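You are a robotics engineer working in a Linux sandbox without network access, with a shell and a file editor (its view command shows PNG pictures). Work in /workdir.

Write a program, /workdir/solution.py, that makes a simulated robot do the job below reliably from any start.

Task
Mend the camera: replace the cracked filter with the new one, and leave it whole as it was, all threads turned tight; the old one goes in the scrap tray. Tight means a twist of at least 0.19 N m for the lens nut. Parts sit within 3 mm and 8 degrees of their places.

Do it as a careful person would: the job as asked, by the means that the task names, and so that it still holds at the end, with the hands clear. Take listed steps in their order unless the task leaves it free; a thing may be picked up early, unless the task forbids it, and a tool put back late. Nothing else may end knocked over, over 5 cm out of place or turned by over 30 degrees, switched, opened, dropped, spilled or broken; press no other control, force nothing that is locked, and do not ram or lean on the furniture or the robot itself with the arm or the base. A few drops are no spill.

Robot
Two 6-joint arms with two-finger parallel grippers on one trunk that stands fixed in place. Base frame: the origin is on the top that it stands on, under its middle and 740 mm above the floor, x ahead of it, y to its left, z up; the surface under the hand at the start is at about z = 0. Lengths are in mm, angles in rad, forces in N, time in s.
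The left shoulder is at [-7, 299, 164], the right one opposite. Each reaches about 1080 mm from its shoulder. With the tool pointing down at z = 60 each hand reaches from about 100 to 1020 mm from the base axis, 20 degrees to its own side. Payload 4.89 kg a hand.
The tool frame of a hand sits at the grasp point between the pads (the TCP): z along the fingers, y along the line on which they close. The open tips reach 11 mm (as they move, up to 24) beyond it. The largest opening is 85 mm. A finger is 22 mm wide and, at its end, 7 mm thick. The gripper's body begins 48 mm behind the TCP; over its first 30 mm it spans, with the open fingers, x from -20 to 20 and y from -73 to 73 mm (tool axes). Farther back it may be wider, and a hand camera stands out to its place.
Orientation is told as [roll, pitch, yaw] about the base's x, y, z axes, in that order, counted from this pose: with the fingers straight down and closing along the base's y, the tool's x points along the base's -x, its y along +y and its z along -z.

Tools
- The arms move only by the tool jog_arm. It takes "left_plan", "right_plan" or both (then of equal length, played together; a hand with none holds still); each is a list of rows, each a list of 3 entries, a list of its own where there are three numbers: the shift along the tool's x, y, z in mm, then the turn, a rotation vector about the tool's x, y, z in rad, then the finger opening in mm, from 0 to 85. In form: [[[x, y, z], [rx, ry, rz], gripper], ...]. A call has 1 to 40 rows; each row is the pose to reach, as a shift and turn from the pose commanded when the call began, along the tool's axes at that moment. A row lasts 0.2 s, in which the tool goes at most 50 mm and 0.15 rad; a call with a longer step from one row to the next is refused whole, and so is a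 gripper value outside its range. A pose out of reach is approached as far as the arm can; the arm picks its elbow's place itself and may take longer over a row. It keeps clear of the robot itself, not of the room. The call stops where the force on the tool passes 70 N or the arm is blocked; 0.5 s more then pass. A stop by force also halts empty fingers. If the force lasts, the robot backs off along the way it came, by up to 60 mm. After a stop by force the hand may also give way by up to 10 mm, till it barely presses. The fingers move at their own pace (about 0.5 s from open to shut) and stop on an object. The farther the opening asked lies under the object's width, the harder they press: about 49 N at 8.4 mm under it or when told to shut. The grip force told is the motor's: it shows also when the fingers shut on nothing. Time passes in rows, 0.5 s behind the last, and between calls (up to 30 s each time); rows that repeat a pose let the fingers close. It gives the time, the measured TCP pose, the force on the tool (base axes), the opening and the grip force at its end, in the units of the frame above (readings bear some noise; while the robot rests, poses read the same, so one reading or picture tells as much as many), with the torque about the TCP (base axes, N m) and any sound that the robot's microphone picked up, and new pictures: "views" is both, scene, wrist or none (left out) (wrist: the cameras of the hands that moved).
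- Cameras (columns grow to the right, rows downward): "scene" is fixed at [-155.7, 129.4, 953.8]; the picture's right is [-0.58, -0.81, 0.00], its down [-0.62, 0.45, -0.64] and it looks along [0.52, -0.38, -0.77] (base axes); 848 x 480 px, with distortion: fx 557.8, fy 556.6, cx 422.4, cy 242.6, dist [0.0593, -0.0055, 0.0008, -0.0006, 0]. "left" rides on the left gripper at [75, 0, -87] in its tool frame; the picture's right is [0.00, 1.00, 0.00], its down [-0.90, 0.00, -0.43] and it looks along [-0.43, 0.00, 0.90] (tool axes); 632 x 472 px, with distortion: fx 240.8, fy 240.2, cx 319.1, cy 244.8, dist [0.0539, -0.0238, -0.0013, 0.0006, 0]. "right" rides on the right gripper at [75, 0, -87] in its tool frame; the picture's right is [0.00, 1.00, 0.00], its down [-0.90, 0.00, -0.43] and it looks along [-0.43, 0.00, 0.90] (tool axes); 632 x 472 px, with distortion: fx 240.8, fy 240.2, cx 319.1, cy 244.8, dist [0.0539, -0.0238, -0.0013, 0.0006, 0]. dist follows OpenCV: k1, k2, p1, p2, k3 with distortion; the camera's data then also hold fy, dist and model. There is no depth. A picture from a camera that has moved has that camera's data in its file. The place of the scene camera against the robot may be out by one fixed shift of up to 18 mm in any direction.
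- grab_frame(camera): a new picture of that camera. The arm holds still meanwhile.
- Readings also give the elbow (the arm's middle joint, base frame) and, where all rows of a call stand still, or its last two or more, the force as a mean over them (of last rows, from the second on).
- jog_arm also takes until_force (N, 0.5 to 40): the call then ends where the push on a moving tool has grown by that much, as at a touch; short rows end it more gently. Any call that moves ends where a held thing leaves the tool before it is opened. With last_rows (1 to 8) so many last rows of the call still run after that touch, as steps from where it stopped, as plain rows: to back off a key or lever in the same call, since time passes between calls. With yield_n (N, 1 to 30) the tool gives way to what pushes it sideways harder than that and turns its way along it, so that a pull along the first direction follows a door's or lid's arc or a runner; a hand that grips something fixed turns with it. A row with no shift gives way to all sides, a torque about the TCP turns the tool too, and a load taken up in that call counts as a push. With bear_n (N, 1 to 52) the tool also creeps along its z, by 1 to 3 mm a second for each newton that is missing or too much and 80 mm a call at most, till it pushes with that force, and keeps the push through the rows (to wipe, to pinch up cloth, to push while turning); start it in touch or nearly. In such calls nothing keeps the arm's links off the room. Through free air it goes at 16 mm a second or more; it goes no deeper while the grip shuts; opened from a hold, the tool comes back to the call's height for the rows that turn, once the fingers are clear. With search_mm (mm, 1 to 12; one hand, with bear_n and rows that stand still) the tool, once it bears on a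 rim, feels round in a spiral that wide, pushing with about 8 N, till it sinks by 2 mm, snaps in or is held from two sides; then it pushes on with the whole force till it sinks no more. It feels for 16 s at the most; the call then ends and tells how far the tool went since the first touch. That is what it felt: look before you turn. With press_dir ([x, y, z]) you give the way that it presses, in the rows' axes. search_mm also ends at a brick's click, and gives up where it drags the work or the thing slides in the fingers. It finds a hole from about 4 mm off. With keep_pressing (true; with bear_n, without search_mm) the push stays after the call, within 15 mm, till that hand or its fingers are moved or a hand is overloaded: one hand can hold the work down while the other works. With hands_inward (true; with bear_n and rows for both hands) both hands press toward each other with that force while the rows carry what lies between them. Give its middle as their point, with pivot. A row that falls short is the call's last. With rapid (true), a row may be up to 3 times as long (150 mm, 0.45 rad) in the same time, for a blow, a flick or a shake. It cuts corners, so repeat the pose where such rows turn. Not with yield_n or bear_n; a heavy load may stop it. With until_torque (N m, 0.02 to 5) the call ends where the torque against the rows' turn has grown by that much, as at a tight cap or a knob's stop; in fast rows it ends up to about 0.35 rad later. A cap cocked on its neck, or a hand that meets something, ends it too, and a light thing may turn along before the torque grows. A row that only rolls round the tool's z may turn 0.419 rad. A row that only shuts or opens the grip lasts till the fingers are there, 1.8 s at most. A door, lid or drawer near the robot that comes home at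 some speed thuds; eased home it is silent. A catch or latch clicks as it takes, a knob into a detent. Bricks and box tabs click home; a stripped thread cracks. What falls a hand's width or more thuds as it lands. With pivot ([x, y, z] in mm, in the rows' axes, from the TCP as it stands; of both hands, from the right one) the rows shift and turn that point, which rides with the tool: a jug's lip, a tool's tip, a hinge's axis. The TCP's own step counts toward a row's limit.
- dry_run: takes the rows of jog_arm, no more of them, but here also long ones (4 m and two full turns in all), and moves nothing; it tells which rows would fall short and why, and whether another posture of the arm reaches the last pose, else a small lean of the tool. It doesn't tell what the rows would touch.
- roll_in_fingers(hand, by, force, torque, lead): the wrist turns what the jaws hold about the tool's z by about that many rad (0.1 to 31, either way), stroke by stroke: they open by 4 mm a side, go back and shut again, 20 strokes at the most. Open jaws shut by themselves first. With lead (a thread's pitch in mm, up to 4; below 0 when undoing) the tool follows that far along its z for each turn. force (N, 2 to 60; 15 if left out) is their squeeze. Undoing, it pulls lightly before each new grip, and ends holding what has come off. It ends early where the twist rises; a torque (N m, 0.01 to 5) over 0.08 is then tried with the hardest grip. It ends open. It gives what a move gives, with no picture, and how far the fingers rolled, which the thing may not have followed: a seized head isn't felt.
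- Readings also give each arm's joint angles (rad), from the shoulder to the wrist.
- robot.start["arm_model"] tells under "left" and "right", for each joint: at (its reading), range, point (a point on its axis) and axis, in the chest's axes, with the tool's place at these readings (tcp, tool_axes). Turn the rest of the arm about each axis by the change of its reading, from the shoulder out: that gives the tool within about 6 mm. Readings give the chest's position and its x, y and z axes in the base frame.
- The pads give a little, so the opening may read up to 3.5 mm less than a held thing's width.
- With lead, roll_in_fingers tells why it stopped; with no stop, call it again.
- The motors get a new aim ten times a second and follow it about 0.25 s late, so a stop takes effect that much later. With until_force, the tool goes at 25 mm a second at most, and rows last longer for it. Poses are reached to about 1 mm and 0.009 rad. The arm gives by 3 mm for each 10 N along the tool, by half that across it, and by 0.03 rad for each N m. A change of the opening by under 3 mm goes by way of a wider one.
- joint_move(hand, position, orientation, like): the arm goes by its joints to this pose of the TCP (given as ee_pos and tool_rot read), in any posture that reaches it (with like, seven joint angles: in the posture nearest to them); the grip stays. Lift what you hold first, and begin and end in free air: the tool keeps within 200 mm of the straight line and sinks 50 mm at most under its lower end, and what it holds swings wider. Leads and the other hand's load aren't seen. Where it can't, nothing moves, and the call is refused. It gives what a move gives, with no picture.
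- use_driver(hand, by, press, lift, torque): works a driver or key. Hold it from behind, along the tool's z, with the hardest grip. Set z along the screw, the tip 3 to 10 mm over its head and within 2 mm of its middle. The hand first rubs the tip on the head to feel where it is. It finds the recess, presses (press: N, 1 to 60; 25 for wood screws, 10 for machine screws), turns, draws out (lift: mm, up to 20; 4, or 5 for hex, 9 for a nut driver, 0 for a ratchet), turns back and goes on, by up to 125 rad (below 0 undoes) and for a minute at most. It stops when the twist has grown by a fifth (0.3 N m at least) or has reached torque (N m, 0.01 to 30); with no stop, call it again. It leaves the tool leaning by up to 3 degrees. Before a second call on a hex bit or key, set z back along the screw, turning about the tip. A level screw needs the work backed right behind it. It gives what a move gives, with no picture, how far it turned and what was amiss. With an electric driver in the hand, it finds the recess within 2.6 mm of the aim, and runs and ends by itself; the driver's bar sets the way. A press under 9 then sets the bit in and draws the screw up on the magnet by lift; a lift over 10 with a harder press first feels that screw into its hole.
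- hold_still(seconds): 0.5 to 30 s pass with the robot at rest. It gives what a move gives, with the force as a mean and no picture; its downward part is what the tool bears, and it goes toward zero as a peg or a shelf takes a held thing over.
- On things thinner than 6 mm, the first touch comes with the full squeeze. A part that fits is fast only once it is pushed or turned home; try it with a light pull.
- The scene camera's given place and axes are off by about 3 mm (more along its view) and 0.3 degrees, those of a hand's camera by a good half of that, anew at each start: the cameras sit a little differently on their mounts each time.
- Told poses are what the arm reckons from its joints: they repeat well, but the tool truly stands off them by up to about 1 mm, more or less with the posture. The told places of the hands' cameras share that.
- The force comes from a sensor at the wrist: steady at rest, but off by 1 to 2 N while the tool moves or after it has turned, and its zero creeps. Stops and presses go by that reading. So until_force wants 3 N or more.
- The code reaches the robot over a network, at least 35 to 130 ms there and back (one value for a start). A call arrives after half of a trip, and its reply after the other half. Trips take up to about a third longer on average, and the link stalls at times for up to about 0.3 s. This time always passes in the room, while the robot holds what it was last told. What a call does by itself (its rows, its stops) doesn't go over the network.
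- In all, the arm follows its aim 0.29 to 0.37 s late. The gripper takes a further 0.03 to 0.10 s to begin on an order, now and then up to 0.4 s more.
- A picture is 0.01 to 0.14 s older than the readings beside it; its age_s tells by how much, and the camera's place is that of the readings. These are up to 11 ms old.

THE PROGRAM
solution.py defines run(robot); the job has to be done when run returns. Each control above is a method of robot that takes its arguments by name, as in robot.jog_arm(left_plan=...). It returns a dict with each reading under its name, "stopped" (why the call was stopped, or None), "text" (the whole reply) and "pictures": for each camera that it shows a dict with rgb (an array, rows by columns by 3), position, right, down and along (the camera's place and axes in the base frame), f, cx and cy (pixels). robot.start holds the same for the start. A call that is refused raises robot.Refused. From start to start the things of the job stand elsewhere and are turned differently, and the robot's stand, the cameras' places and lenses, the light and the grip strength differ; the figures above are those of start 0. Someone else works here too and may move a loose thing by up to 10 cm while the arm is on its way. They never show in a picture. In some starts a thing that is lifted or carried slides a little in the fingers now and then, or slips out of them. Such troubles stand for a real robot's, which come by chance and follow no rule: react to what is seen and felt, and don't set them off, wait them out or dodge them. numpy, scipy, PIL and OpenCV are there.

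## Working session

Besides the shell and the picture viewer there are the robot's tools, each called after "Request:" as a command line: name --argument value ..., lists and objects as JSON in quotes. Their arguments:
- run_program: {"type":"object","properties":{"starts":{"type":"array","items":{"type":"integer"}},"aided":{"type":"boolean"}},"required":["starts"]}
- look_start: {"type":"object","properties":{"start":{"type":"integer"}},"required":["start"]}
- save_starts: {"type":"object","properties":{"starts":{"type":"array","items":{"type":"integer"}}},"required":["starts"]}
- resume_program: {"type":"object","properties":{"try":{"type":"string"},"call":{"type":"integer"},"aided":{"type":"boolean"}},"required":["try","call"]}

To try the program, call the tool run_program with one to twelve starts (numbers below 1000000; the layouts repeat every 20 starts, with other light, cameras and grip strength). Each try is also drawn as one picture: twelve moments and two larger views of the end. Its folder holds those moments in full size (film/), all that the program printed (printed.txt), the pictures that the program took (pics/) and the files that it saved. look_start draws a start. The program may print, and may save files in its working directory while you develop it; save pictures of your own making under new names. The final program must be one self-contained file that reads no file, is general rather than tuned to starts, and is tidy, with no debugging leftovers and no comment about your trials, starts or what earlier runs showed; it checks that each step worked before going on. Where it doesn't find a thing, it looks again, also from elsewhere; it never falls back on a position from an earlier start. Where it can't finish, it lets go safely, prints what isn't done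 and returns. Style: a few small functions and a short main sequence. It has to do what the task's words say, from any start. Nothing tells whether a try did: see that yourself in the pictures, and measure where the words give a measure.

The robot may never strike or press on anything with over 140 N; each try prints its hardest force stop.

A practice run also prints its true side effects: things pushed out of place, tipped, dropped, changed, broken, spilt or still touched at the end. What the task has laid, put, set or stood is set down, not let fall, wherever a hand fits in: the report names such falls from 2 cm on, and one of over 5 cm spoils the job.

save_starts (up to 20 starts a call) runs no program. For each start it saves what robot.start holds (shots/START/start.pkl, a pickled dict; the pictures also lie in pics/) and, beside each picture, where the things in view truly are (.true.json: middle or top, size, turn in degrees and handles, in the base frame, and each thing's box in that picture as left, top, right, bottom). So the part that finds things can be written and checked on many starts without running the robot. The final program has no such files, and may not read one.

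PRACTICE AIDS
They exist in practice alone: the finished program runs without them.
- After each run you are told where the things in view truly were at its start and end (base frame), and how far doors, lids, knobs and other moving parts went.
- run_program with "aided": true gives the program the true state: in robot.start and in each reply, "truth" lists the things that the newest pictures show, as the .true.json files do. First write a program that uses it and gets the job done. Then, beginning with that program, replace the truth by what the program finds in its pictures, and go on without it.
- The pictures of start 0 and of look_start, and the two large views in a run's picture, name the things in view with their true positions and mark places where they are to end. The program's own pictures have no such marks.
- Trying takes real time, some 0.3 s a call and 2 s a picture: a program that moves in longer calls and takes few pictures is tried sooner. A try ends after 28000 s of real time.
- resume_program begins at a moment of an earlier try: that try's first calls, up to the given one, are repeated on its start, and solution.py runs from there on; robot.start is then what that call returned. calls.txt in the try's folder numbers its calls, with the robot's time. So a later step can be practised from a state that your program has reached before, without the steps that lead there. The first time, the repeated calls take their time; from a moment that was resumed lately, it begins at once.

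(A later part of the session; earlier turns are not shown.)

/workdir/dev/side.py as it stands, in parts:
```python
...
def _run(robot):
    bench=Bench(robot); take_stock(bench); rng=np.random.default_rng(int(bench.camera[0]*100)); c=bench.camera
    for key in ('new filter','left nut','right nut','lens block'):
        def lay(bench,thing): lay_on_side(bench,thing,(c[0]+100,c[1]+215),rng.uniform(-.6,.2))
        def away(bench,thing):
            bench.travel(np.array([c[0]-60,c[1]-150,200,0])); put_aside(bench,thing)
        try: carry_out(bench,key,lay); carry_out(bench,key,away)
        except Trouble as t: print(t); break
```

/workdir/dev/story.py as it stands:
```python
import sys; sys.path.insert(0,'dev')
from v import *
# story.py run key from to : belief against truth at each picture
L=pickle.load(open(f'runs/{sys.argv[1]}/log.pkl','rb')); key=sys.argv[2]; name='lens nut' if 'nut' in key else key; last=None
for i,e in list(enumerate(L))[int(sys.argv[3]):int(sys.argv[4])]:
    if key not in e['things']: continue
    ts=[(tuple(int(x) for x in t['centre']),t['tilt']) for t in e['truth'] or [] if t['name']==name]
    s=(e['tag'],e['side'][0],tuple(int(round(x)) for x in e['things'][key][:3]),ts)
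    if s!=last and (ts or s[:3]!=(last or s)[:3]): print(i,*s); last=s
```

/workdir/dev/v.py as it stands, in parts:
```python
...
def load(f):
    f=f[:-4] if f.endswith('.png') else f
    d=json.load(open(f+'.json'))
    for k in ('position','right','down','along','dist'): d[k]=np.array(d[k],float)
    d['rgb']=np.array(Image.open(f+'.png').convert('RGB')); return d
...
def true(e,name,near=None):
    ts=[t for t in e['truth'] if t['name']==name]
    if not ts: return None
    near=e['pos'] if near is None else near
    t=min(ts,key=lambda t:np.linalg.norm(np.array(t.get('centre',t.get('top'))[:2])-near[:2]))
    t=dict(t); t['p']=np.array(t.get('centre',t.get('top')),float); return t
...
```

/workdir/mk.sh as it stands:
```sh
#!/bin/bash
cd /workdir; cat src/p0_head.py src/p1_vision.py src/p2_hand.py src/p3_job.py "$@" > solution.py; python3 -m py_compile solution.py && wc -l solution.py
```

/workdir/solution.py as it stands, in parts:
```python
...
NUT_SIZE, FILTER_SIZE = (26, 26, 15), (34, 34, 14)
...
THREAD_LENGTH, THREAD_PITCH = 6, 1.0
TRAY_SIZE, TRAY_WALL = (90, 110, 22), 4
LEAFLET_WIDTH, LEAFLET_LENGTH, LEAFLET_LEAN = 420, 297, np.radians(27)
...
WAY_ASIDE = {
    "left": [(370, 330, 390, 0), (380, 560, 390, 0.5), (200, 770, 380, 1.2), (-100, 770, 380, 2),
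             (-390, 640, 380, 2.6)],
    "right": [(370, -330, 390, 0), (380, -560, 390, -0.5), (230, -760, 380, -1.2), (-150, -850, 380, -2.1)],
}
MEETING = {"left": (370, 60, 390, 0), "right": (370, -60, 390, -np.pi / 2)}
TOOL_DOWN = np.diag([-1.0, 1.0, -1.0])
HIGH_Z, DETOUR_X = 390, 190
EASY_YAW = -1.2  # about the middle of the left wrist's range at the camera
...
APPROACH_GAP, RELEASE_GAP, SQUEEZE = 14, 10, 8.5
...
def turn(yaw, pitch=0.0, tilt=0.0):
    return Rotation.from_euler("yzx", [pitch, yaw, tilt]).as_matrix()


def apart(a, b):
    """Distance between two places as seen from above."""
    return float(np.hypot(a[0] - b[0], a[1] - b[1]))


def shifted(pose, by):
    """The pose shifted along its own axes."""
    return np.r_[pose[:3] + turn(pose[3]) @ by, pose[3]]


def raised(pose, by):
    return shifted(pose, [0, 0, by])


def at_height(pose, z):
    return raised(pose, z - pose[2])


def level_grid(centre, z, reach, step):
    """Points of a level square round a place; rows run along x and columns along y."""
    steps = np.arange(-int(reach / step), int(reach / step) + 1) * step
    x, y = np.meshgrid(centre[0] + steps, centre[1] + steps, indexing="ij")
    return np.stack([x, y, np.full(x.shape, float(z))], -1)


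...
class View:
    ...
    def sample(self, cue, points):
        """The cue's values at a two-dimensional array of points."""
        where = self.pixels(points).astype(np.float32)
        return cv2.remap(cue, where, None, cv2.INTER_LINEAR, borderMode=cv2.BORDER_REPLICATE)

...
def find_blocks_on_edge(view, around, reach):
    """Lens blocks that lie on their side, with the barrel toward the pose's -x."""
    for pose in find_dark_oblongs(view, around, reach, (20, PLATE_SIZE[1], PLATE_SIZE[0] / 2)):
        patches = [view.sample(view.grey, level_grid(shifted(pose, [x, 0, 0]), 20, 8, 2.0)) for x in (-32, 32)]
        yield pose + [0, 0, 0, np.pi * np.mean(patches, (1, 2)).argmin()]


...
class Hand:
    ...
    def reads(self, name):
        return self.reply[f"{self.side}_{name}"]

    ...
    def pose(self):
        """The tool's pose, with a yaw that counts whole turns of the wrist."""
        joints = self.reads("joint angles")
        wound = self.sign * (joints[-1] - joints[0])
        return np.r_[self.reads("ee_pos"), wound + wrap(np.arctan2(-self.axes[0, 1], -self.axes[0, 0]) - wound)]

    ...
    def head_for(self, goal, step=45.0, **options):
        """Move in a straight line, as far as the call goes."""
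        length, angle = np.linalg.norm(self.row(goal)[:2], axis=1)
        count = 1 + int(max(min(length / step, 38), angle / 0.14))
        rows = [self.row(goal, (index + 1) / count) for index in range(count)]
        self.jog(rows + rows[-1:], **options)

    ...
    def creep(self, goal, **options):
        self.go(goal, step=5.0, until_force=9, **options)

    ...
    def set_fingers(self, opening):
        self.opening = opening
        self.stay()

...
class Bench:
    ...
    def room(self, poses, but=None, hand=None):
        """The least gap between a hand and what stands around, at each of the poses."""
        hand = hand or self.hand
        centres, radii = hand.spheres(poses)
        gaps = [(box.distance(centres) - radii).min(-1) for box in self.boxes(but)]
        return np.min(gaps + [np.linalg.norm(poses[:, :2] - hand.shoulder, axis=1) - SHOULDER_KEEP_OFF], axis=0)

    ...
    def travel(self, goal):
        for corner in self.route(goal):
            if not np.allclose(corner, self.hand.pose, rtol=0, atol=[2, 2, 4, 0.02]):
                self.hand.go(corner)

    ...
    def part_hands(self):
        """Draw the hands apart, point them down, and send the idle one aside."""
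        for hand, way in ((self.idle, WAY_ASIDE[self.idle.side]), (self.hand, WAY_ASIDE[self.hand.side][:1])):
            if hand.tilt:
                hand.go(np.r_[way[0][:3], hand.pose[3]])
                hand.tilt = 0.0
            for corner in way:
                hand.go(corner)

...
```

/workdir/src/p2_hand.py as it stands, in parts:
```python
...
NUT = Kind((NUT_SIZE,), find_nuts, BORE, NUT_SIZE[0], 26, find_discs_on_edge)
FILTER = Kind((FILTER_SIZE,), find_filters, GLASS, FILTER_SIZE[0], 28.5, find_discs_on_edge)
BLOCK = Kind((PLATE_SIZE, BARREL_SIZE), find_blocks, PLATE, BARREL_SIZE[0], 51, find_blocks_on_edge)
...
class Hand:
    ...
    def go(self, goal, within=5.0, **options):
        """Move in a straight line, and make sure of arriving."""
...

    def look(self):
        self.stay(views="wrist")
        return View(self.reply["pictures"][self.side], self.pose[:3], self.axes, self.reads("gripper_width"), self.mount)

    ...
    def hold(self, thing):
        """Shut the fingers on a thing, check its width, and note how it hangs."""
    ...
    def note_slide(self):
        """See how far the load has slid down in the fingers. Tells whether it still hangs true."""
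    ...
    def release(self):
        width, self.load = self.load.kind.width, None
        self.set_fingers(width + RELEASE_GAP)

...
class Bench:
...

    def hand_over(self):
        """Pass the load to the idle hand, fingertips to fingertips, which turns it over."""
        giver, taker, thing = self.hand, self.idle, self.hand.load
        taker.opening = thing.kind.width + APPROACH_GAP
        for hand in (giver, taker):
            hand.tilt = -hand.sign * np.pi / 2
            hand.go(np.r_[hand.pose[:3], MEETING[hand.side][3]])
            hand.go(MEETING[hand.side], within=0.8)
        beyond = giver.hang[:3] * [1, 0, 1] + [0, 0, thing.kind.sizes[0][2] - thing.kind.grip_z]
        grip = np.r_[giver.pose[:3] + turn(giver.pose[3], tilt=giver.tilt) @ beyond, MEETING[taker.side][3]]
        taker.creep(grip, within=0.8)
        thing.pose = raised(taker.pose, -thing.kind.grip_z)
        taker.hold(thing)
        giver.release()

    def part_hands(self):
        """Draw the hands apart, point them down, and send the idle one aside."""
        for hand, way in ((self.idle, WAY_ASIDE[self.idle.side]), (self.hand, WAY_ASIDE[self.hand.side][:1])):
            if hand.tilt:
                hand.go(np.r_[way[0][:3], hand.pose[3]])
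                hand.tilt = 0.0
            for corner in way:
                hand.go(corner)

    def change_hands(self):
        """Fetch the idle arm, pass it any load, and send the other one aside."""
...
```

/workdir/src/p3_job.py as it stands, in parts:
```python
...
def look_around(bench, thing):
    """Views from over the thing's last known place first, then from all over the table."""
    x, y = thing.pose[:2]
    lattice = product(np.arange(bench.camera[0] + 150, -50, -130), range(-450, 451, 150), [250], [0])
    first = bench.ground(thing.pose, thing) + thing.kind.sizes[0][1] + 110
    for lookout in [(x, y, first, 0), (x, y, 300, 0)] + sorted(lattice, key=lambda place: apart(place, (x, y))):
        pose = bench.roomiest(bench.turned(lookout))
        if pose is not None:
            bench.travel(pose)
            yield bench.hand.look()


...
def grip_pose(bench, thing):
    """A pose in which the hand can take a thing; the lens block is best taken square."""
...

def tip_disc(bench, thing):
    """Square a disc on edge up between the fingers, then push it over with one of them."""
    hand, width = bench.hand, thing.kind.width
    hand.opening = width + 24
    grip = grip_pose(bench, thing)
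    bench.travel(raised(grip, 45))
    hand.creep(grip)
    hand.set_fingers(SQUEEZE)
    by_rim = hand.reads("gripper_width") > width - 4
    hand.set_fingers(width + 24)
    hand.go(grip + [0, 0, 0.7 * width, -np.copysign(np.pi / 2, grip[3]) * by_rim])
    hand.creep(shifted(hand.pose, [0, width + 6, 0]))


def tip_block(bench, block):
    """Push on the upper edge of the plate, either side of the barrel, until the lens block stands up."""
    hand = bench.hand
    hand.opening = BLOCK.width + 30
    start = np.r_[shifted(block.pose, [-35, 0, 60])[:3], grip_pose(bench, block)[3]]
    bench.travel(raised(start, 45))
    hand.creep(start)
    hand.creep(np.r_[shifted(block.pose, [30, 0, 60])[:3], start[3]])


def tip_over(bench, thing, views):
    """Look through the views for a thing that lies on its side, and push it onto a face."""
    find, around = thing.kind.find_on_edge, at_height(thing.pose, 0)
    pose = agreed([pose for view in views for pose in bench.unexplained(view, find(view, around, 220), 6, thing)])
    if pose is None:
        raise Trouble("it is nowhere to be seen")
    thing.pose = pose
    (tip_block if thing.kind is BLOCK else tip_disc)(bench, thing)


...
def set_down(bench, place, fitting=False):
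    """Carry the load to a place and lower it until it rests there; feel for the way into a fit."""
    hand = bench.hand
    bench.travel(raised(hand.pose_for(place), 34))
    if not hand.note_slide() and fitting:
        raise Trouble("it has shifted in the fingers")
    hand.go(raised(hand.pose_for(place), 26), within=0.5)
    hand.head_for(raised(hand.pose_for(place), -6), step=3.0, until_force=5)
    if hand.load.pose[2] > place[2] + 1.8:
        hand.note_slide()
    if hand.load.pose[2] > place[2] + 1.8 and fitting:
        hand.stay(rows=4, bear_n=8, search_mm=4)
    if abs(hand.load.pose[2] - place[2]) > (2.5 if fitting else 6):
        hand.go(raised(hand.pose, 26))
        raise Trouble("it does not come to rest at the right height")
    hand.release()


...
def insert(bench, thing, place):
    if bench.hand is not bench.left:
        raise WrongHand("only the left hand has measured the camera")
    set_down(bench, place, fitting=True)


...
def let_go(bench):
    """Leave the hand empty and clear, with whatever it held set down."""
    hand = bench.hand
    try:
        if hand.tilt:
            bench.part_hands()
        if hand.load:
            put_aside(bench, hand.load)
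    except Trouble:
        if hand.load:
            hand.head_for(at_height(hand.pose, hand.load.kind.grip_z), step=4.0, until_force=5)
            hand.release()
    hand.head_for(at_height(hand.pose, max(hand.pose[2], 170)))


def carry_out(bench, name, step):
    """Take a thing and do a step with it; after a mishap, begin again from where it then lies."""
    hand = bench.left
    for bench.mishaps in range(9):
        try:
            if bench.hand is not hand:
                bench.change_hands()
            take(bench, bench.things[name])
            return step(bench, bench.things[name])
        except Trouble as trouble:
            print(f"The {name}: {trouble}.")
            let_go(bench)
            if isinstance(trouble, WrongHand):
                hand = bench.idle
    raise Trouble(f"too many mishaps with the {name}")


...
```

```bash
cd /workdir && cat > dev/g.sh <<'E'
#!/bin/bash
# g.sh run pattern : compact grep of a trace
grep -E "$2" /workdir/runs/$1/trace.txt | sed -E 's/^([0-9]+) [a-z_>]*>([a-z_]+>[a-z_]+>[a-z_]+) /\1 \2 /; s/ T [-0-9.]+//; s/, /,/g; s/stopped in row/row/; s/\((left|right) hand\)//' | cut -c1-${3:-150}
E
chmod +x dev/g.sh; dev/g.sh 023_start9 tip_disc | sed -n '4,24p'; python3 dev/story.py 023_start9 "left nut" 45 300 | head
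```

```text
186 tip_disc>set_fingers>stay l 219.3 [371.9,176.3,28.1] [0.005,0.003] F [-0.7,-0.5,-0.2] w 14.0 26.9     
187 tip_disc>set_fingers>stay l 221.0 [371.8,176.3,28.0] [0.005,0.003] F [-0.6,0.1,-0.6] w 58.4 0.0     
188 tip_over>tip_disc>go l 222.2 [372.0,176.0,52.2] [-0.002,0.003] F [-0.1,-0.6,-0.4] w 58.4 0.0     
189 tip_disc>creep>go l 224.7 [372.8,215.6,53.7] [0.005,0.003] F [-0.8,0.4,2.8] w 58.8 0.5     
386 tip_disc>travel>go l 625.4 [375.0,176.6,251.4] [-0.002,0.003] F [-1.1,-2.7,-1.8] w 50.0 0.0     
387 tip_disc>travel>go l 627.5 [376.3,176.5,71.4] [-0.002,-0.005] F [-0.7,-3.3,-1.7] w 50.0 0.2     
388 tip_disc>creep>go l 630.4 [376.3,175.5,26.2] [0.0,0.004] F [0.1,0.3,0.2] w 50.0 0.0     
389 tip_disc>set_fingers>stay l 632.1 [376.4,175.6,26.4] [0.0,0.004] F [0.5,-0.6,0.8] w 15.2 44.2     
390 tip_disc>set_fingers>stay l 633.2 [376.4,175.5,26.4] [0.0,0.004] F [-0.1,-0.5,1.4] w 50.4 0.0     
391 tip_over>tip_disc>go l 634.3 [375.5,176.3,43.7] [0.0,0.004] F [0.3,0.1,-0.6] w 50.4 0.0     
392 tip_disc>creep>go l 636.6 [376.3,208.2,43.8] [0.0,0.004] F [0.2,-0.4,0.8] w 50.4 0.4     
526 tip_disc>travel>go l 773.2 [380.2,190.5,249.5] [0.0,-0.527] F [-1.0,-1.1,0.1] w 50.4 0.1     
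527 tip_disc>travel>go l 774.9 [381.9,191.0,71.7] [-0.004,-0.518] F [-0.1,-1.4,0.9] w 50.4 0.1     
528 tip_disc>creep>go l 777.8 [380.7,190.9,25.4] [0.005,-0.527] F [-0.5,0.1,-0.9] w 50.4 0.0     
529 tip_disc>set_fingers>stay l 779.1 [380.7,190.9,25.3] [0.005,-0.527] F [0.0,0.1,-0.7] w 15.2 31.0     
530 tip_disc>set_fingers>stay l 780.2 [380.7,190.9,25.2] [0.005,-0.527] F [-0.4,0.1,-0.9] w 50.4 0.0     
531 tip_over>tip_disc>go l 781.4 [380.7,190.9,44.8] [-0.003,-0.527] F [-0.1,0.5,-0.3] w 50.4 0.0     
532 tip_disc>creep>go l 783.7 [397.3,218.8,44.8] [0.002,-0.52] F [-0.3,-1.0,0.7] w 50.8 0.2     
645 tip_disc>travel>go l 889.4 [379.8,209.1,251.4] [0.002,0.525] F [-0.2,1.8,-0.2] w 50.4 0.1     
646 tip_disc>travel>go l 891.3 [379.9,208.7,71.1] [0.0,0.525] F [0.3,1.1,0.2] w 50.4 0.0     
647 tip_disc>creep>go l 894.2 [379.6,209.0,26.3] [0.0,0.525] F [0.3,0.4,-0.8] w 50.4 0.0     
45 look_around l (280, 41, 80) [((280, 41, 88), 0), ((280, -71, 88), 0)]
46 note_slide l (380, 200, 34) [((380, 200, 40), 0), ((280, -71, 88), 0)]
47 look_around l (330, 240, 100) [((374, 170, 13), 90), ((280, -71, 88), 0)]
53 approach l (322, -88, 8) [((374, 170, 13), 90), ((280, -71, 88), 0)]
54 look_around l (330, 240, 100) [((374, 170, 13), 90), ((280, -71, 88), 0)]
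56 approach l (374, 179, 0) [((374, 170, 13), 90), ((280, -71, 88), 0)]
57 look_around l (330, 240, 100) [((374, 170, 13), 90), ((280, -71, 88), 0)]
58 approach l (375, 179, 0) [((374, 170, 13), 90), ((280, -71, 88), 0)]
59 look_around l (330, 240, 100) [((374, 170, 13), 90), ((280, -71, 88), 0)]
65 approach l (372, 162, 0) [((374, 170, 13), 90), ((280, -71, 88), 0)]
```

```bash
cd /workdir && cat > /tmp/e.py <<'E'
import sys; sys.path.insert(0,'dev'); from ed import sub
s=open('src/p3_job.py').read()
a=s.index('def tip_disc('); b=s.index('def tip_block(')
s=s[:a]+'''def tip_disc(bench, thing):
    """Take a disc on edge by its rim, and let go of it leaning, so that it settles on a face."""
    hand, width = bench.hand, thing.kind.width
    grip = grip_pose(bench, thing)
    bench.travel(raised(grip, 45))
    for yaw in (grip[3], grip[3] - np.copysign(np.pi / 2, grip[3])):
        hand.set_fingers(width + 24)
        hand.creep(np.r_[grip[:3], yaw])
        hand.set_fingers(SQUEEZE)
        if hand.reads("gripper_width") > width - 4:
            break
    lifted = np.r_[grip[:2], grip[2] + 12, -hand.sign * np.pi / 2]
    hand.creep(raised(hand.pose, 12))
    hand.tilt = (-0.75, 0.75)[bench.room(lifted + [[0, 70, 0, 0], [0, -70, 0, 0]], thing).argmax()]
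    hand.creep(lifted)
    hand.head_for(raised(lifted, -20), step=3.0, until_force=5)
    hand.set_fingers(width + 24)


'''+s[b:]
open('src/p3_job.py','w').write(s)
sub(3,"        if hand.tilt:\n","        if apart(bench.idle.pose, WAY_ASIDE[bench.idle.side][-1]) > 50:\n",
"    hand.head_for(at_height(hand.pose, max(hand.pose[2], 170)))","    hand.tilt = 0.0\n    hand.head_for(at_height(hand.pose, max(hand.pose[2], 170)))",
"sorted(lattice, key=lambda place: apart(place, (x, y))):","sorted(lattice, key=lambda place: apart(place, (x, y))):")
E
python3 /tmp/e.py; ./mk.sh dev/trace.py dev/side.py; sed -i 's/in range(9):/in range(3):/; s/apart(place, (x, y))):/apart(place, (x, y)))[:8]:/' solution.py
```

```text
1077 solution.py
```

Request:
run_program --starts '[9,0]' --aided true

```text
start 9: the program ran to its end; ended at 1022 s after 423 calls; force stops 0; side effects: none; picture: runs/024_start9/film.png
truly, at the start (base frame, mm): new filter middle [395.0, -190.0, 7.0], turned -89.0 degrees; lens block middle [280.0, -15.0, 89.0], turned -90.0 degrees; lens nut middle [280.0, 41.0, 88.0], turned -90.0 degrees; lens nut middle [280.0, -71.0, 88.0], turned -90.0 degrees; scrap tray top [280.0, -335.0, 4.0], turned -90.0 degrees; leaflet middle [562.0, -108.0, 133.0], turned -94.0 degrees; notebook middle [560.0, -485.0, 7.0], turned -83.0 degrees; scrap tray middle [280.0, -335.0, 11.0], turned -90.0 degrees
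truly, at the end (base frame, mm): new filter middle [207.0, -171.0, 7.0], turned 39.0 degrees; lens block middle [280.0, -15.0, 89.0], turned -90.0 degrees; lens nut middle [291.0, -195.0, 8.0], turned -75.0 degrees; lens nut middle [160.0, -98.0, 8.0], turned 135.0 degrees; scrap tray top [280.0, -335.0, 4.0], turned -90.0 degrees; scrap tray middle [280.0, -335.0, 11.0], turned -90.0 degrees; leaflet middle [562.0, -108.0, 133.0], turned -94.0 degrees
The new filter: it lay on its side.
The left nut: it lay on its side.
Turning the nut over.
The right nut: it lay on its side.
The right nut: it is not between the fingers.
Turning the nut over.
The right nut: it does not come to rest at the right height.
too many mishaps with the right nut

start 0: the program ran to its end; ended at 1149 s after 515 calls; force stops 0; side effects: none; picture: runs/024_start0/film.png
truly, at the start (base frame, mm): new filter middle [175.0, -89.0, 7.0], turned -114.0 degrees; lens block middle [280.0, -65.0, 89.0], turned -90.0 degrees; lens nut middle [280.0, -9.0, 88.0], turned -90.0 degrees; lens nut middle [280.0, -121.0, 88.0], turned -90.0 degrees; scrap tray top [280.0, -385.0, 4.0], turned -90.0 degrees; leaflet middle [545.0, -15.0, 133.0], turned -86.0 degrees; notebook middle [560.0, -535.0, 7.0], turned -83.0 degrees; masking tape middle [575.0, -800.0, 13.0], turned -90.0 degrees
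truly, at the end (base frame, mm): new filter middle [220.0, -233.0, 7.0], turned 55.0 degrees; lens block middle [350.0, 80.0, 24.0], turned -29.0 degrees; lens nut middle [160.0, -186.0, 8.0], turned -75.0 degrees; lens nut middle [304.0, -245.0, 8.0], turned -45.0 degrees; cracked filter middle [280.0, -65.0, 65.0], turned -90.0 degrees; scrap tray top [280.0, -385.0, 4.0], turned -90.0 degrees; leaflet middle [552.0, -16.0, 133.0], turned -87.0 degrees
The new filter: it lay on its side.
The left nut: it lay on its side.
The right nut: it lay on its side.
The right nut: it slipped out of the fingers.
The lens block: it lay on its side.
The lens block: it lay on its side.
The lens block: it lay on its side.
too many mishaps with the lens block
```

```bash
cd /workdir && dev/g.sh 024_start9 "hand_over|part_hands" 200 | sed -E 's/ F \[[^]]*\]//; s/ +/ /g' | sed -n '6,24p' | cut -d'>' -f2-; echo; tail -12 runs/024_start9/trace.txt | sed -E 's/^([0-9]+) [a-z_>]*>([a-z_]+>[a-z_]+>[a-z_]+) /\1 \2 /; s/ T [-0-9.]+//; s/, /,/g' | cut -c1-120 >/dev/null; grep -n "set_down r" runs/024_start9/trace.txt | cut -c1-10; dev/g.sh 024_start0 "tip_block>creep|left the tool"; python3 dev/story.py 024_start0 "lens block" 90 300 | awk '{k=$4$5$6$7$8$9$10; if(k!=l)print; l=k}' | head -12
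```

```text
hand_over>go l 529.6 [370.6,330.4,390.4] [0.002,0.002] w 25.2 42.3 [-0.9 -0.1 0. 2. 0.2 0.9 -1.6]
hand_over>go l 532.0 [367.5,59.8,389.5] [-0.003,-0.003] w 24.8 42.7 [-0.1 -0.2 0. 2. 0.3 0.1 -1.6]
hand_over>go l 533.1 [370.5,59.7,390.1] [-0.003,-0.002] w 24.8 42.3 [-0.1 -0.2 0. 2. 0.3 0.1 -1.6]
hand_over>go r 537.0 [369.7,-330.2,391.0] [1.568,-3.121] w 40.0 0.0 [-0.9 -0.1 0. 2. 0.2 0.9 0. ]
hand_over>go r 539.3 [369.1,-59.4,389.9] [1.567,-2.941] w 40.0 0.0 [-0.1 -0.2 0. 2. 0.2 0.1 0. ]
hand_over>go r 540.4 [369.7,-60.3,389.8] [1.567,0.658] w 40.0 0.0 [-0.1 -0.2 0. 2. 0.2 0. -0. ]
creep>go r 544.7 [370.9,22.5,390.1] [1.569,0.023] w 40.0 0.0 [ 0.2 -0.1 0. 1.9 0.3 -0.2 -0. ]
set_fingers>stay r 546.5 [370.9,22.3,390.1] [1.569,0.164] w 24.8 42.7 [ 0.2 -0.1 0. 1.9 0.3 -0.2 0. ]
set_fingers>stay l 547.6 [370.5,59.8,390.0] [-0.003,-0.003] w 35.6 0.0 [-0.1 -0.2 0. 2. 0.3 0.1 -1.6]
part_hands>go l 550.0 [369.6,330.2,389.9] [-0.003,-0.003] w 36.0 0.1 [-0.9 -0.1 0. 2. 0.2 0.9 -1.6]
part_hands>go l 553.3 [370.5,329.8,390.8] [0.003,0.004] w 35.6 0.1 [-0.1 -0.5 0. 1.8 1.3 1.6 -0.1]
part_hands>go l 555.4 [379.9,559.9,388.7] [0.003,0.498] w 35.6 0.0 [-0.8 -0.4 0. 1.8 1.4 1.6 -0.3]
part_hands>go l 557.7 [199.0,769.8,379.4] [-0.002,1.201] w 35.6 0.0 [-1.6 -0.3 0. 1.8 1.4 1.6 -0.4]
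part_hands>go l 560.2 [-99.4,770.0,381.4] [-0.004,2.002] w 35.6 0.2 [-2.4 -0.3 0. 1.7 1.4 1.6 -0.3]
part_hands>go l 562.7 [-390.3,639.6,380.5] [0.0,2.601] w 35.6 0.0 [-3. -0. 0. 1.5 1.5 1.6 -0.4]
part_hands>go r 565.2 [371.0,-330.2,390.4] [1.567,-0.12] w 24.8 43.0 [-0.8 -0.1 0. 2. 0.2 0.9 -0. ]
part_hands>go r 569.2 [370.1,-329.6,390.0] [0.0,-0.005] w 24.8 42.6 [-0.1 -0.5 0. 1.8 1.3 1.6 -0.1]
part_hands>go r 603.2 [370.0,-330.2,390.1] [0.003,0.002] w 35.6 0.1 [-0.1 -0.5 0. 1.8 1.3 1.6 -0.1]
part_hands>go r 605.4 [380.4,-560.1,389.3] [-0.005,-0.503] w 35.6 0.1 [-0.8 -0.4 0. 1.8 1.4 1.6 -0.3]

251:260 _r
397:413 _r
402:418 _r
348 _run>let_go l 862.6 [398.1,192.1,68.6] [-0.004,0.525] F [0.4,0.1,0.1] w 16.9 0.1   row 3 : the held thing left the tool; the comman  
437 tip_block>creep>go l 1011.0 [383.7,144.5,60.4] [0.004,1.094] F [-0.2,-0.6,-0.1] w 65.9 0.1     
438 tip_block>creep>go l 1014.6 [353.7,87.0,59.8] [0.002,1.086] F [0.4,0.5,-0.3] w 65.9 0.1     
475 tip_block>creep>go l 1077.3 [369.3,114.3,60.4] [-0.004,1.082] F [-0.1,0.3,0.2] w 65.9 0.0     
476 tip_block>creep>go l 1080.8 [338.7,57.4,60.4] [0.004,1.082] F [1.1,1.6,-0.6] w 65.9 0.4     
513 tip_block>creep>go l 1143.6 [359.3,90.6,60.6] [0.004,1.098] F [0.3,0.8,-0.3] w 65.9 0.0     
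514 tip_block>creep>go l 1147.2 [331.3,35.1,59.9] [-0.016,1.098] F [2.5,8.1,1.0] w 65.9 0.2     
90 look_around l (368, 114, 0) [((357, 91, 24), 102)]
94 look_around l (353, 84, 0) [((345, 70, 24), 102)]
```

```bash
cd /workdir && dev/g.sh 024_start9 "" | sed -n '390,406p'; python3 - <<'E'
import sys; sys.path.insert(0,'dev')
from v import *
L=pickle.load(open('runs/024_start0/log.pkl','rb')); last=None
for i,e in enumerate(L):
    t=true(e,'leaflet')
    if t and t['centre']!=last: print(i,e['n'],e['tag'],e['pos'],t['centre'],'prev',pi if last else ''); last=t['centre']
    if t: pi=(i,e['n'])
E
```

```text
406 change_hands>part_hands>go r 994.2 [370.5,-330.3,390.8] [0.002,-0.002] F [-5.1,-7.8,-4.3] w 24.8 42.9     [-0.2 -0.5  0.   1.8  1.3  1.6 -0.1]
407 away>travel>go r 996.1 [219.0,-166.2,389.7] [0.0,0.007] F [-4.5,-8.0,-3.9] w 24.8 43.0     
408 away>travel>go r 998.0 [220.5,-165.2,200.3] [0.0,-0.004] F [-5.5,-8.3,-3.7] w 24.8 42.5     
409 set_down>travel>go r 1001.5 [159.6,-98.3,199.5] [0.0,1.044] F [-6.4,-9.7,-5.7] w 24.8 42.4     
410 set_down>travel>go r 1003.2 [159.0,-99.7,60.7] [0.007,1.051] F [-6.4,-9.8,-5.4] w 24.8 42.6     
411 look>look>stay r 1004.2 [159.1,-99.8,60.7] [0.007,1.051] F [-7.0,-10.3,-5.5] w 24.8 42.5    PIC67 
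412 put_aside>set_down>go r 1005.3 [160.2,-98.6,51.7] [-0.002,1.051] F [-6.8,-9.6,-5.6] w 24.8 42.1     
413 away>put_aside>set_down r 1007.5 [160.4,-98.4,34.9] [-0.003,1.042] F [0.0,0.5,0.3] w 24.8 42.8   row 8 : the force on the tool changed by as muc  
414 look>look>stay r 1008.4 [160.3,-98.4,34.9] [-0.002,1.042] F [-0.2,-0.1,0.7] w 24.8 42.3    PIC68 
415 put_aside>set_down>go r 1009.6 [160.3,-98.5,61.2] [-0.002,1.042] F [0.0,-0.5,-0.4] w 24.8 42.3     
416 look>look>stay r 1011.6 [160.2,-98.5,61.0] [-0.002,1.042] F [0.4,-0.1,-0.1] w 24.8 42.8    PIC69 
417 put_aside>set_down>go r 1012.8 [160.1,-99.0,51.9] [0.0,1.051] F [0.2,-0.1,-0.1] w 24.8 42.4     
418 let_go>put_aside>set_down r 1015.0 [160.3,-98.4,34.9] [0.0,1.052] F [0.1,0.1,0.7] w 24.8 43.1   row 8 : the force on the tool changed by as muc  
419 look>look>stay r 1016.0 [160.3,-98.5,34.9] [0.002,1.052] F [-0.7,-0.1,0.3] w 24.8 43.1    PIC70 
420 put_aside>set_down>go r 1017.1 [160.1,-98.9,60.5] [-0.002,1.044] F [-0.3,-0.1,-0.5] w 24.8 42.4     
421 _run>let_go r 1019.5 [160.3,-98.5,34.8] [-0.002,1.044] F [0.4,0.2,1.4] w 24.8 42.1   row 9 : the force on the tool changed by as muc  
422 release>set_fingers>stay r 1020.6 [159.6,-99.3,34.8] [-0.002,1.044] F [0.0,-0.1,0.2] w 35.6 0.1     
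0 9 survey [ 360.   119.8  390. ] [545.0, -15.0, 133.0] prev 
74 391 note_slide [ 380.8  150.6   54.3] [552.0, -16.0, 133.0] prev (73, 388)
```

```bash
cd /workdir && cat > /tmp/e.py <<'E'
import sys; sys.path.insert(0,'dev'); from ed import sub
sub(0,'MEETING = {"left": (370, 60, 390, 0), "right": (370, -60, 390, -np.pi / 2)}\n','',
"HIGH_Z, DETOUR_X = 390, 190","HIGH_Z, DETOUR_X, MEETING_Y = 390, 190, 60",
"TRAY_SIZE, TRAY_WALL =","FALLEN_BARREL_Z, FALLEN_BARREL_DIP = 19, np.radians(12)\nTRAY_SIZE, TRAY_WALL =")
sub(1,'''"""Lens blocks that lie on their side, with the barrel toward the pose's -x."""''','''"""Lens blocks that lie on their side: poses under the barrel, with x toward the plate."""''',
'''        patches = [view.sample(view.grey, level_grid(shifted(pose, [x, 0, 0]), 20, 8, 2.0)) for x in (-32, 32)]
        yield pose + [0, 0, 0, np.pi * np.mean(patches, (1, 2)).argmin()]
''','''        sides = [shifted(pose + [0, 0, 0, yaw], [-30, 0, 0]) for yaw in (0, np.pi)]
        yield min(sides, key=lambda side: view.sample(view.grey, level_grid(side, FALLEN_BARREL_Z, 8, 2.0)).mean())
''')
s=open('src/p2_hand.py').read()
a=s.index('    def hand_over('); b=s.index('    def part_hands(')
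s=s[:a]+'''    def hand_over(self):
        """Pass the load to the idle hand, which takes a nut by its other face and a fallen block end on."""
        giver, taker, thing = self.hand, self.idle, self.hand.load
        if thing.kind is BLOCK:
            tilt, grip_z = FALLEN_BARREL_DIP, FALLEN_BARREL_Z
        else:
            tilt, grip_z = np.pi / 2, NUT_SIZE[2] - NUT.grip_z
            giver.note_slide()
        taker.opening = thing.kind.width + APPROACH_GAP + 6
        giver.offer(tilt, np.copysign(np.pi / 2, np.cos(giver.hang[3])))
        taker.offer(np.pi / 2, 0)
        grip = giver.pose[:3] + turn(giver.pose[3], tilt=giver.tilt) @ [giver.hang[0], 0, giver.hang[2] + grip_z]
        taker.creep(np.r_[grip, 0], within=0.8)
        thing.pose = np.r_[raised(taker.pose, -thing.kind.grip_z)[:3], np.pi / 2]
        taker.hold(thing)
        giver.release()

'''+s[b:]
open('src/p2_hand.py','w').write(s)
sub(2,'''    def look(self):''','''    def offer(self, tilt, yaw):
        """Lean the hand toward the other one and bring it to where they meet."""
        self.tilt, (x, far, z, _) = -self.sign * tilt, WAY_ASIDE[self.side][0]
        self.go([x, far, z, self.sign * yaw])
        self.go([x, self.sign * MEETING_Y, z, self.sign * yaw], within=0.8)

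    def look(self):''',
'''        for hand, way in ((self.idle, WAY_ASIDE[self.idle.side]), (self.hand, WAY_ASIDE[self.hand.side][:1])):''',
'''        for hand, way in ((self.hand, WAY_ASIDE[self.hand.side][:1]), (self.idle, WAY_ASIDE[self.idle.side])):''')
s=open('src/p3_job.py').read()
a=s.index('def tip_block('); b=s.index('def tip_over(')
s=s[:a]+'''def right_block(bench, block):
    """Take a fallen lens block by its barrel and pass it to the other hand."""
    hand, grip = bench.hand, grip_pose(bench, block)
    bench.travel(raised(grip, 45))
    hand.creep(at_height(grip, FILTER.grip_z))
    hand.hold(block)
    bench.change_hands()


'''+s[b:]
s=s.replace('tip_block','right_block').replace('tip_disc','right_disc').replace('tip_over','put_right').replace("and push it onto a face","and turn it onto a face")
open('src/p3_job.py','w').write(s)
sub(3,"(2.5 if fitting else 6)","(2.5 if fitting else 13)")
sub('dev/side.py',"        try: carry_out(bench,key,lay); carry_out(bench,key,away)","        try:\n            if key=='new filter': continue\n            if key!='left nut': carry_out(bench,key,lay)\n            carry_out(bench,key,away)","(c[0]+100,c[1]+215)","(c[0]+70,c[1]+225)")
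E
python3 /tmp/e.py; ./mk.sh dev/trace.py dev/side.py; sed -i 's/in range(9):/in range(4):/; s/apart(place, (x, y))):/apart(place, (x, y)))[:8]:/' solution.py
python3 - <<'E'
import pickle,glob,numpy as np
P=np.array([[*s['left_ee_pos'],*s['right_ee_pos']] for s in (pickle.load(open(f,'rb')) for f in glob.glob('/workdir/shots/*/start.pkl'))])
print(P.min(0),P.max(0),(P[:,1]-P[:,4]).min())
E
```

```text
1087 solution.py
[ 384.8  -51.3  293.8  386.2 -541.3  298.1] [600.6 534.2 399.  602.9  48.  394.9] 358.4
```

Request:
run_program --starts '[9,0]' --aided true

```text
start 9: the program ran to its end; ended at 961 s after 400 calls; force stops 0; side effects: none; picture: runs/025_start9/film.png
truly, at the start (base frame, mm): new filter middle [395.0, -190.0, 7.0], turned -89.0 degrees; lens block middle [280.0, -15.0, 89.0], turned -90.0 degrees; lens nut middle [280.0, 41.0, 88.0], turned -90.0 degrees; lens nut middle [280.0, -71.0, 88.0], turned -90.0 degrees; scrap tray top [280.0, -335.0, 4.0], turned -90.0 degrees; leaflet middle [562.0, -108.0, 133.0], turned -94.0 degrees; notebook middle [560.0, -485.0, 7.0], turned -83.0 degrees; scrap tray middle [280.0, -335.0, 11.0], turned -90.0 degrees
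truly, at the end (base frame, mm): new filter middle [395.0, -190.0, 7.0], turned -89.0 degrees; lens block middle [475.0, 376.0, 24.0], turned -29.0 degrees; lens nut middle [208.0, -183.0, 8.0], turned -131.0 degrees; lens nut middle [292.0, -194.0, 8.0], turned -136.0 degrees; cracked filter middle [280.0, -15.0, 65.0], turned -90.0 degrees; scrap tray top [280.0, -335.0, 4.0], turned -90.0 degrees
The right nut: it lay on its side.
Turning the nut over.
The lens block: it slipped out of the fingers.
The lens block: this hand cannot get at it.
The lens block: it is nowhere to be seen.
The lens block: this hand cannot get at it.
too many mishaps with the lens block

start 0: the program ran to its end; ended at 1035 s after 383 calls; force stops 0; side effects: none; picture: runs/025_start0/film.png
truly, at the start (base frame, mm): new filter middle [175.0, -89.0, 7.0], turned -114.0 degrees; lens block middle [280.0, -65.0, 89.0], turned -90.0 degrees; lens nut middle [280.0, -9.0, 88.0], turned -90.0 degrees; lens nut middle [280.0, -121.0, 88.0], turned -90.0 degrees; scrap tray top [280.0, -385.0, 4.0], turned -90.0 degrees; leaflet middle [545.0, -15.0, 133.0], turned -86.0 degrees; notebook middle [560.0, -535.0, 7.0], turned -83.0 degrees; masking tape middle [575.0, -800.0, 13.0], turned -90.0 degrees
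truly, at the end (base frame, mm): new filter middle [175.0, -89.0, 7.0], turned -114.0 degrees; lens block middle [402.0, -114.0, 24.0], turned -116.0 degrees; lens nut middle [207.0, -233.0, 8.0], turned -158.0 degrees; lens nut middle [304.0, -233.0, 8.0], turned 135.0 degrees; cracked filter middle [280.0, -65.0, 65.0], turned -90.0 degrees; scrap tray top [280.0, -385.0, 4.0], turned -90.0 degrees; scrap tray middle [280.0, -385.0, 11.0], turned -90.0 degrees; leaflet middle [549.0, -15.0, 133.0], turned -86.0 degrees
Turning the nut over.
The lens block: it is not between the fingers.
The lens block: the hand was stopped on its way.
The lens block: it slipped out of the fingers.
The lens block: it is nowhere to be seen.
too many mishaps with the lens block
```

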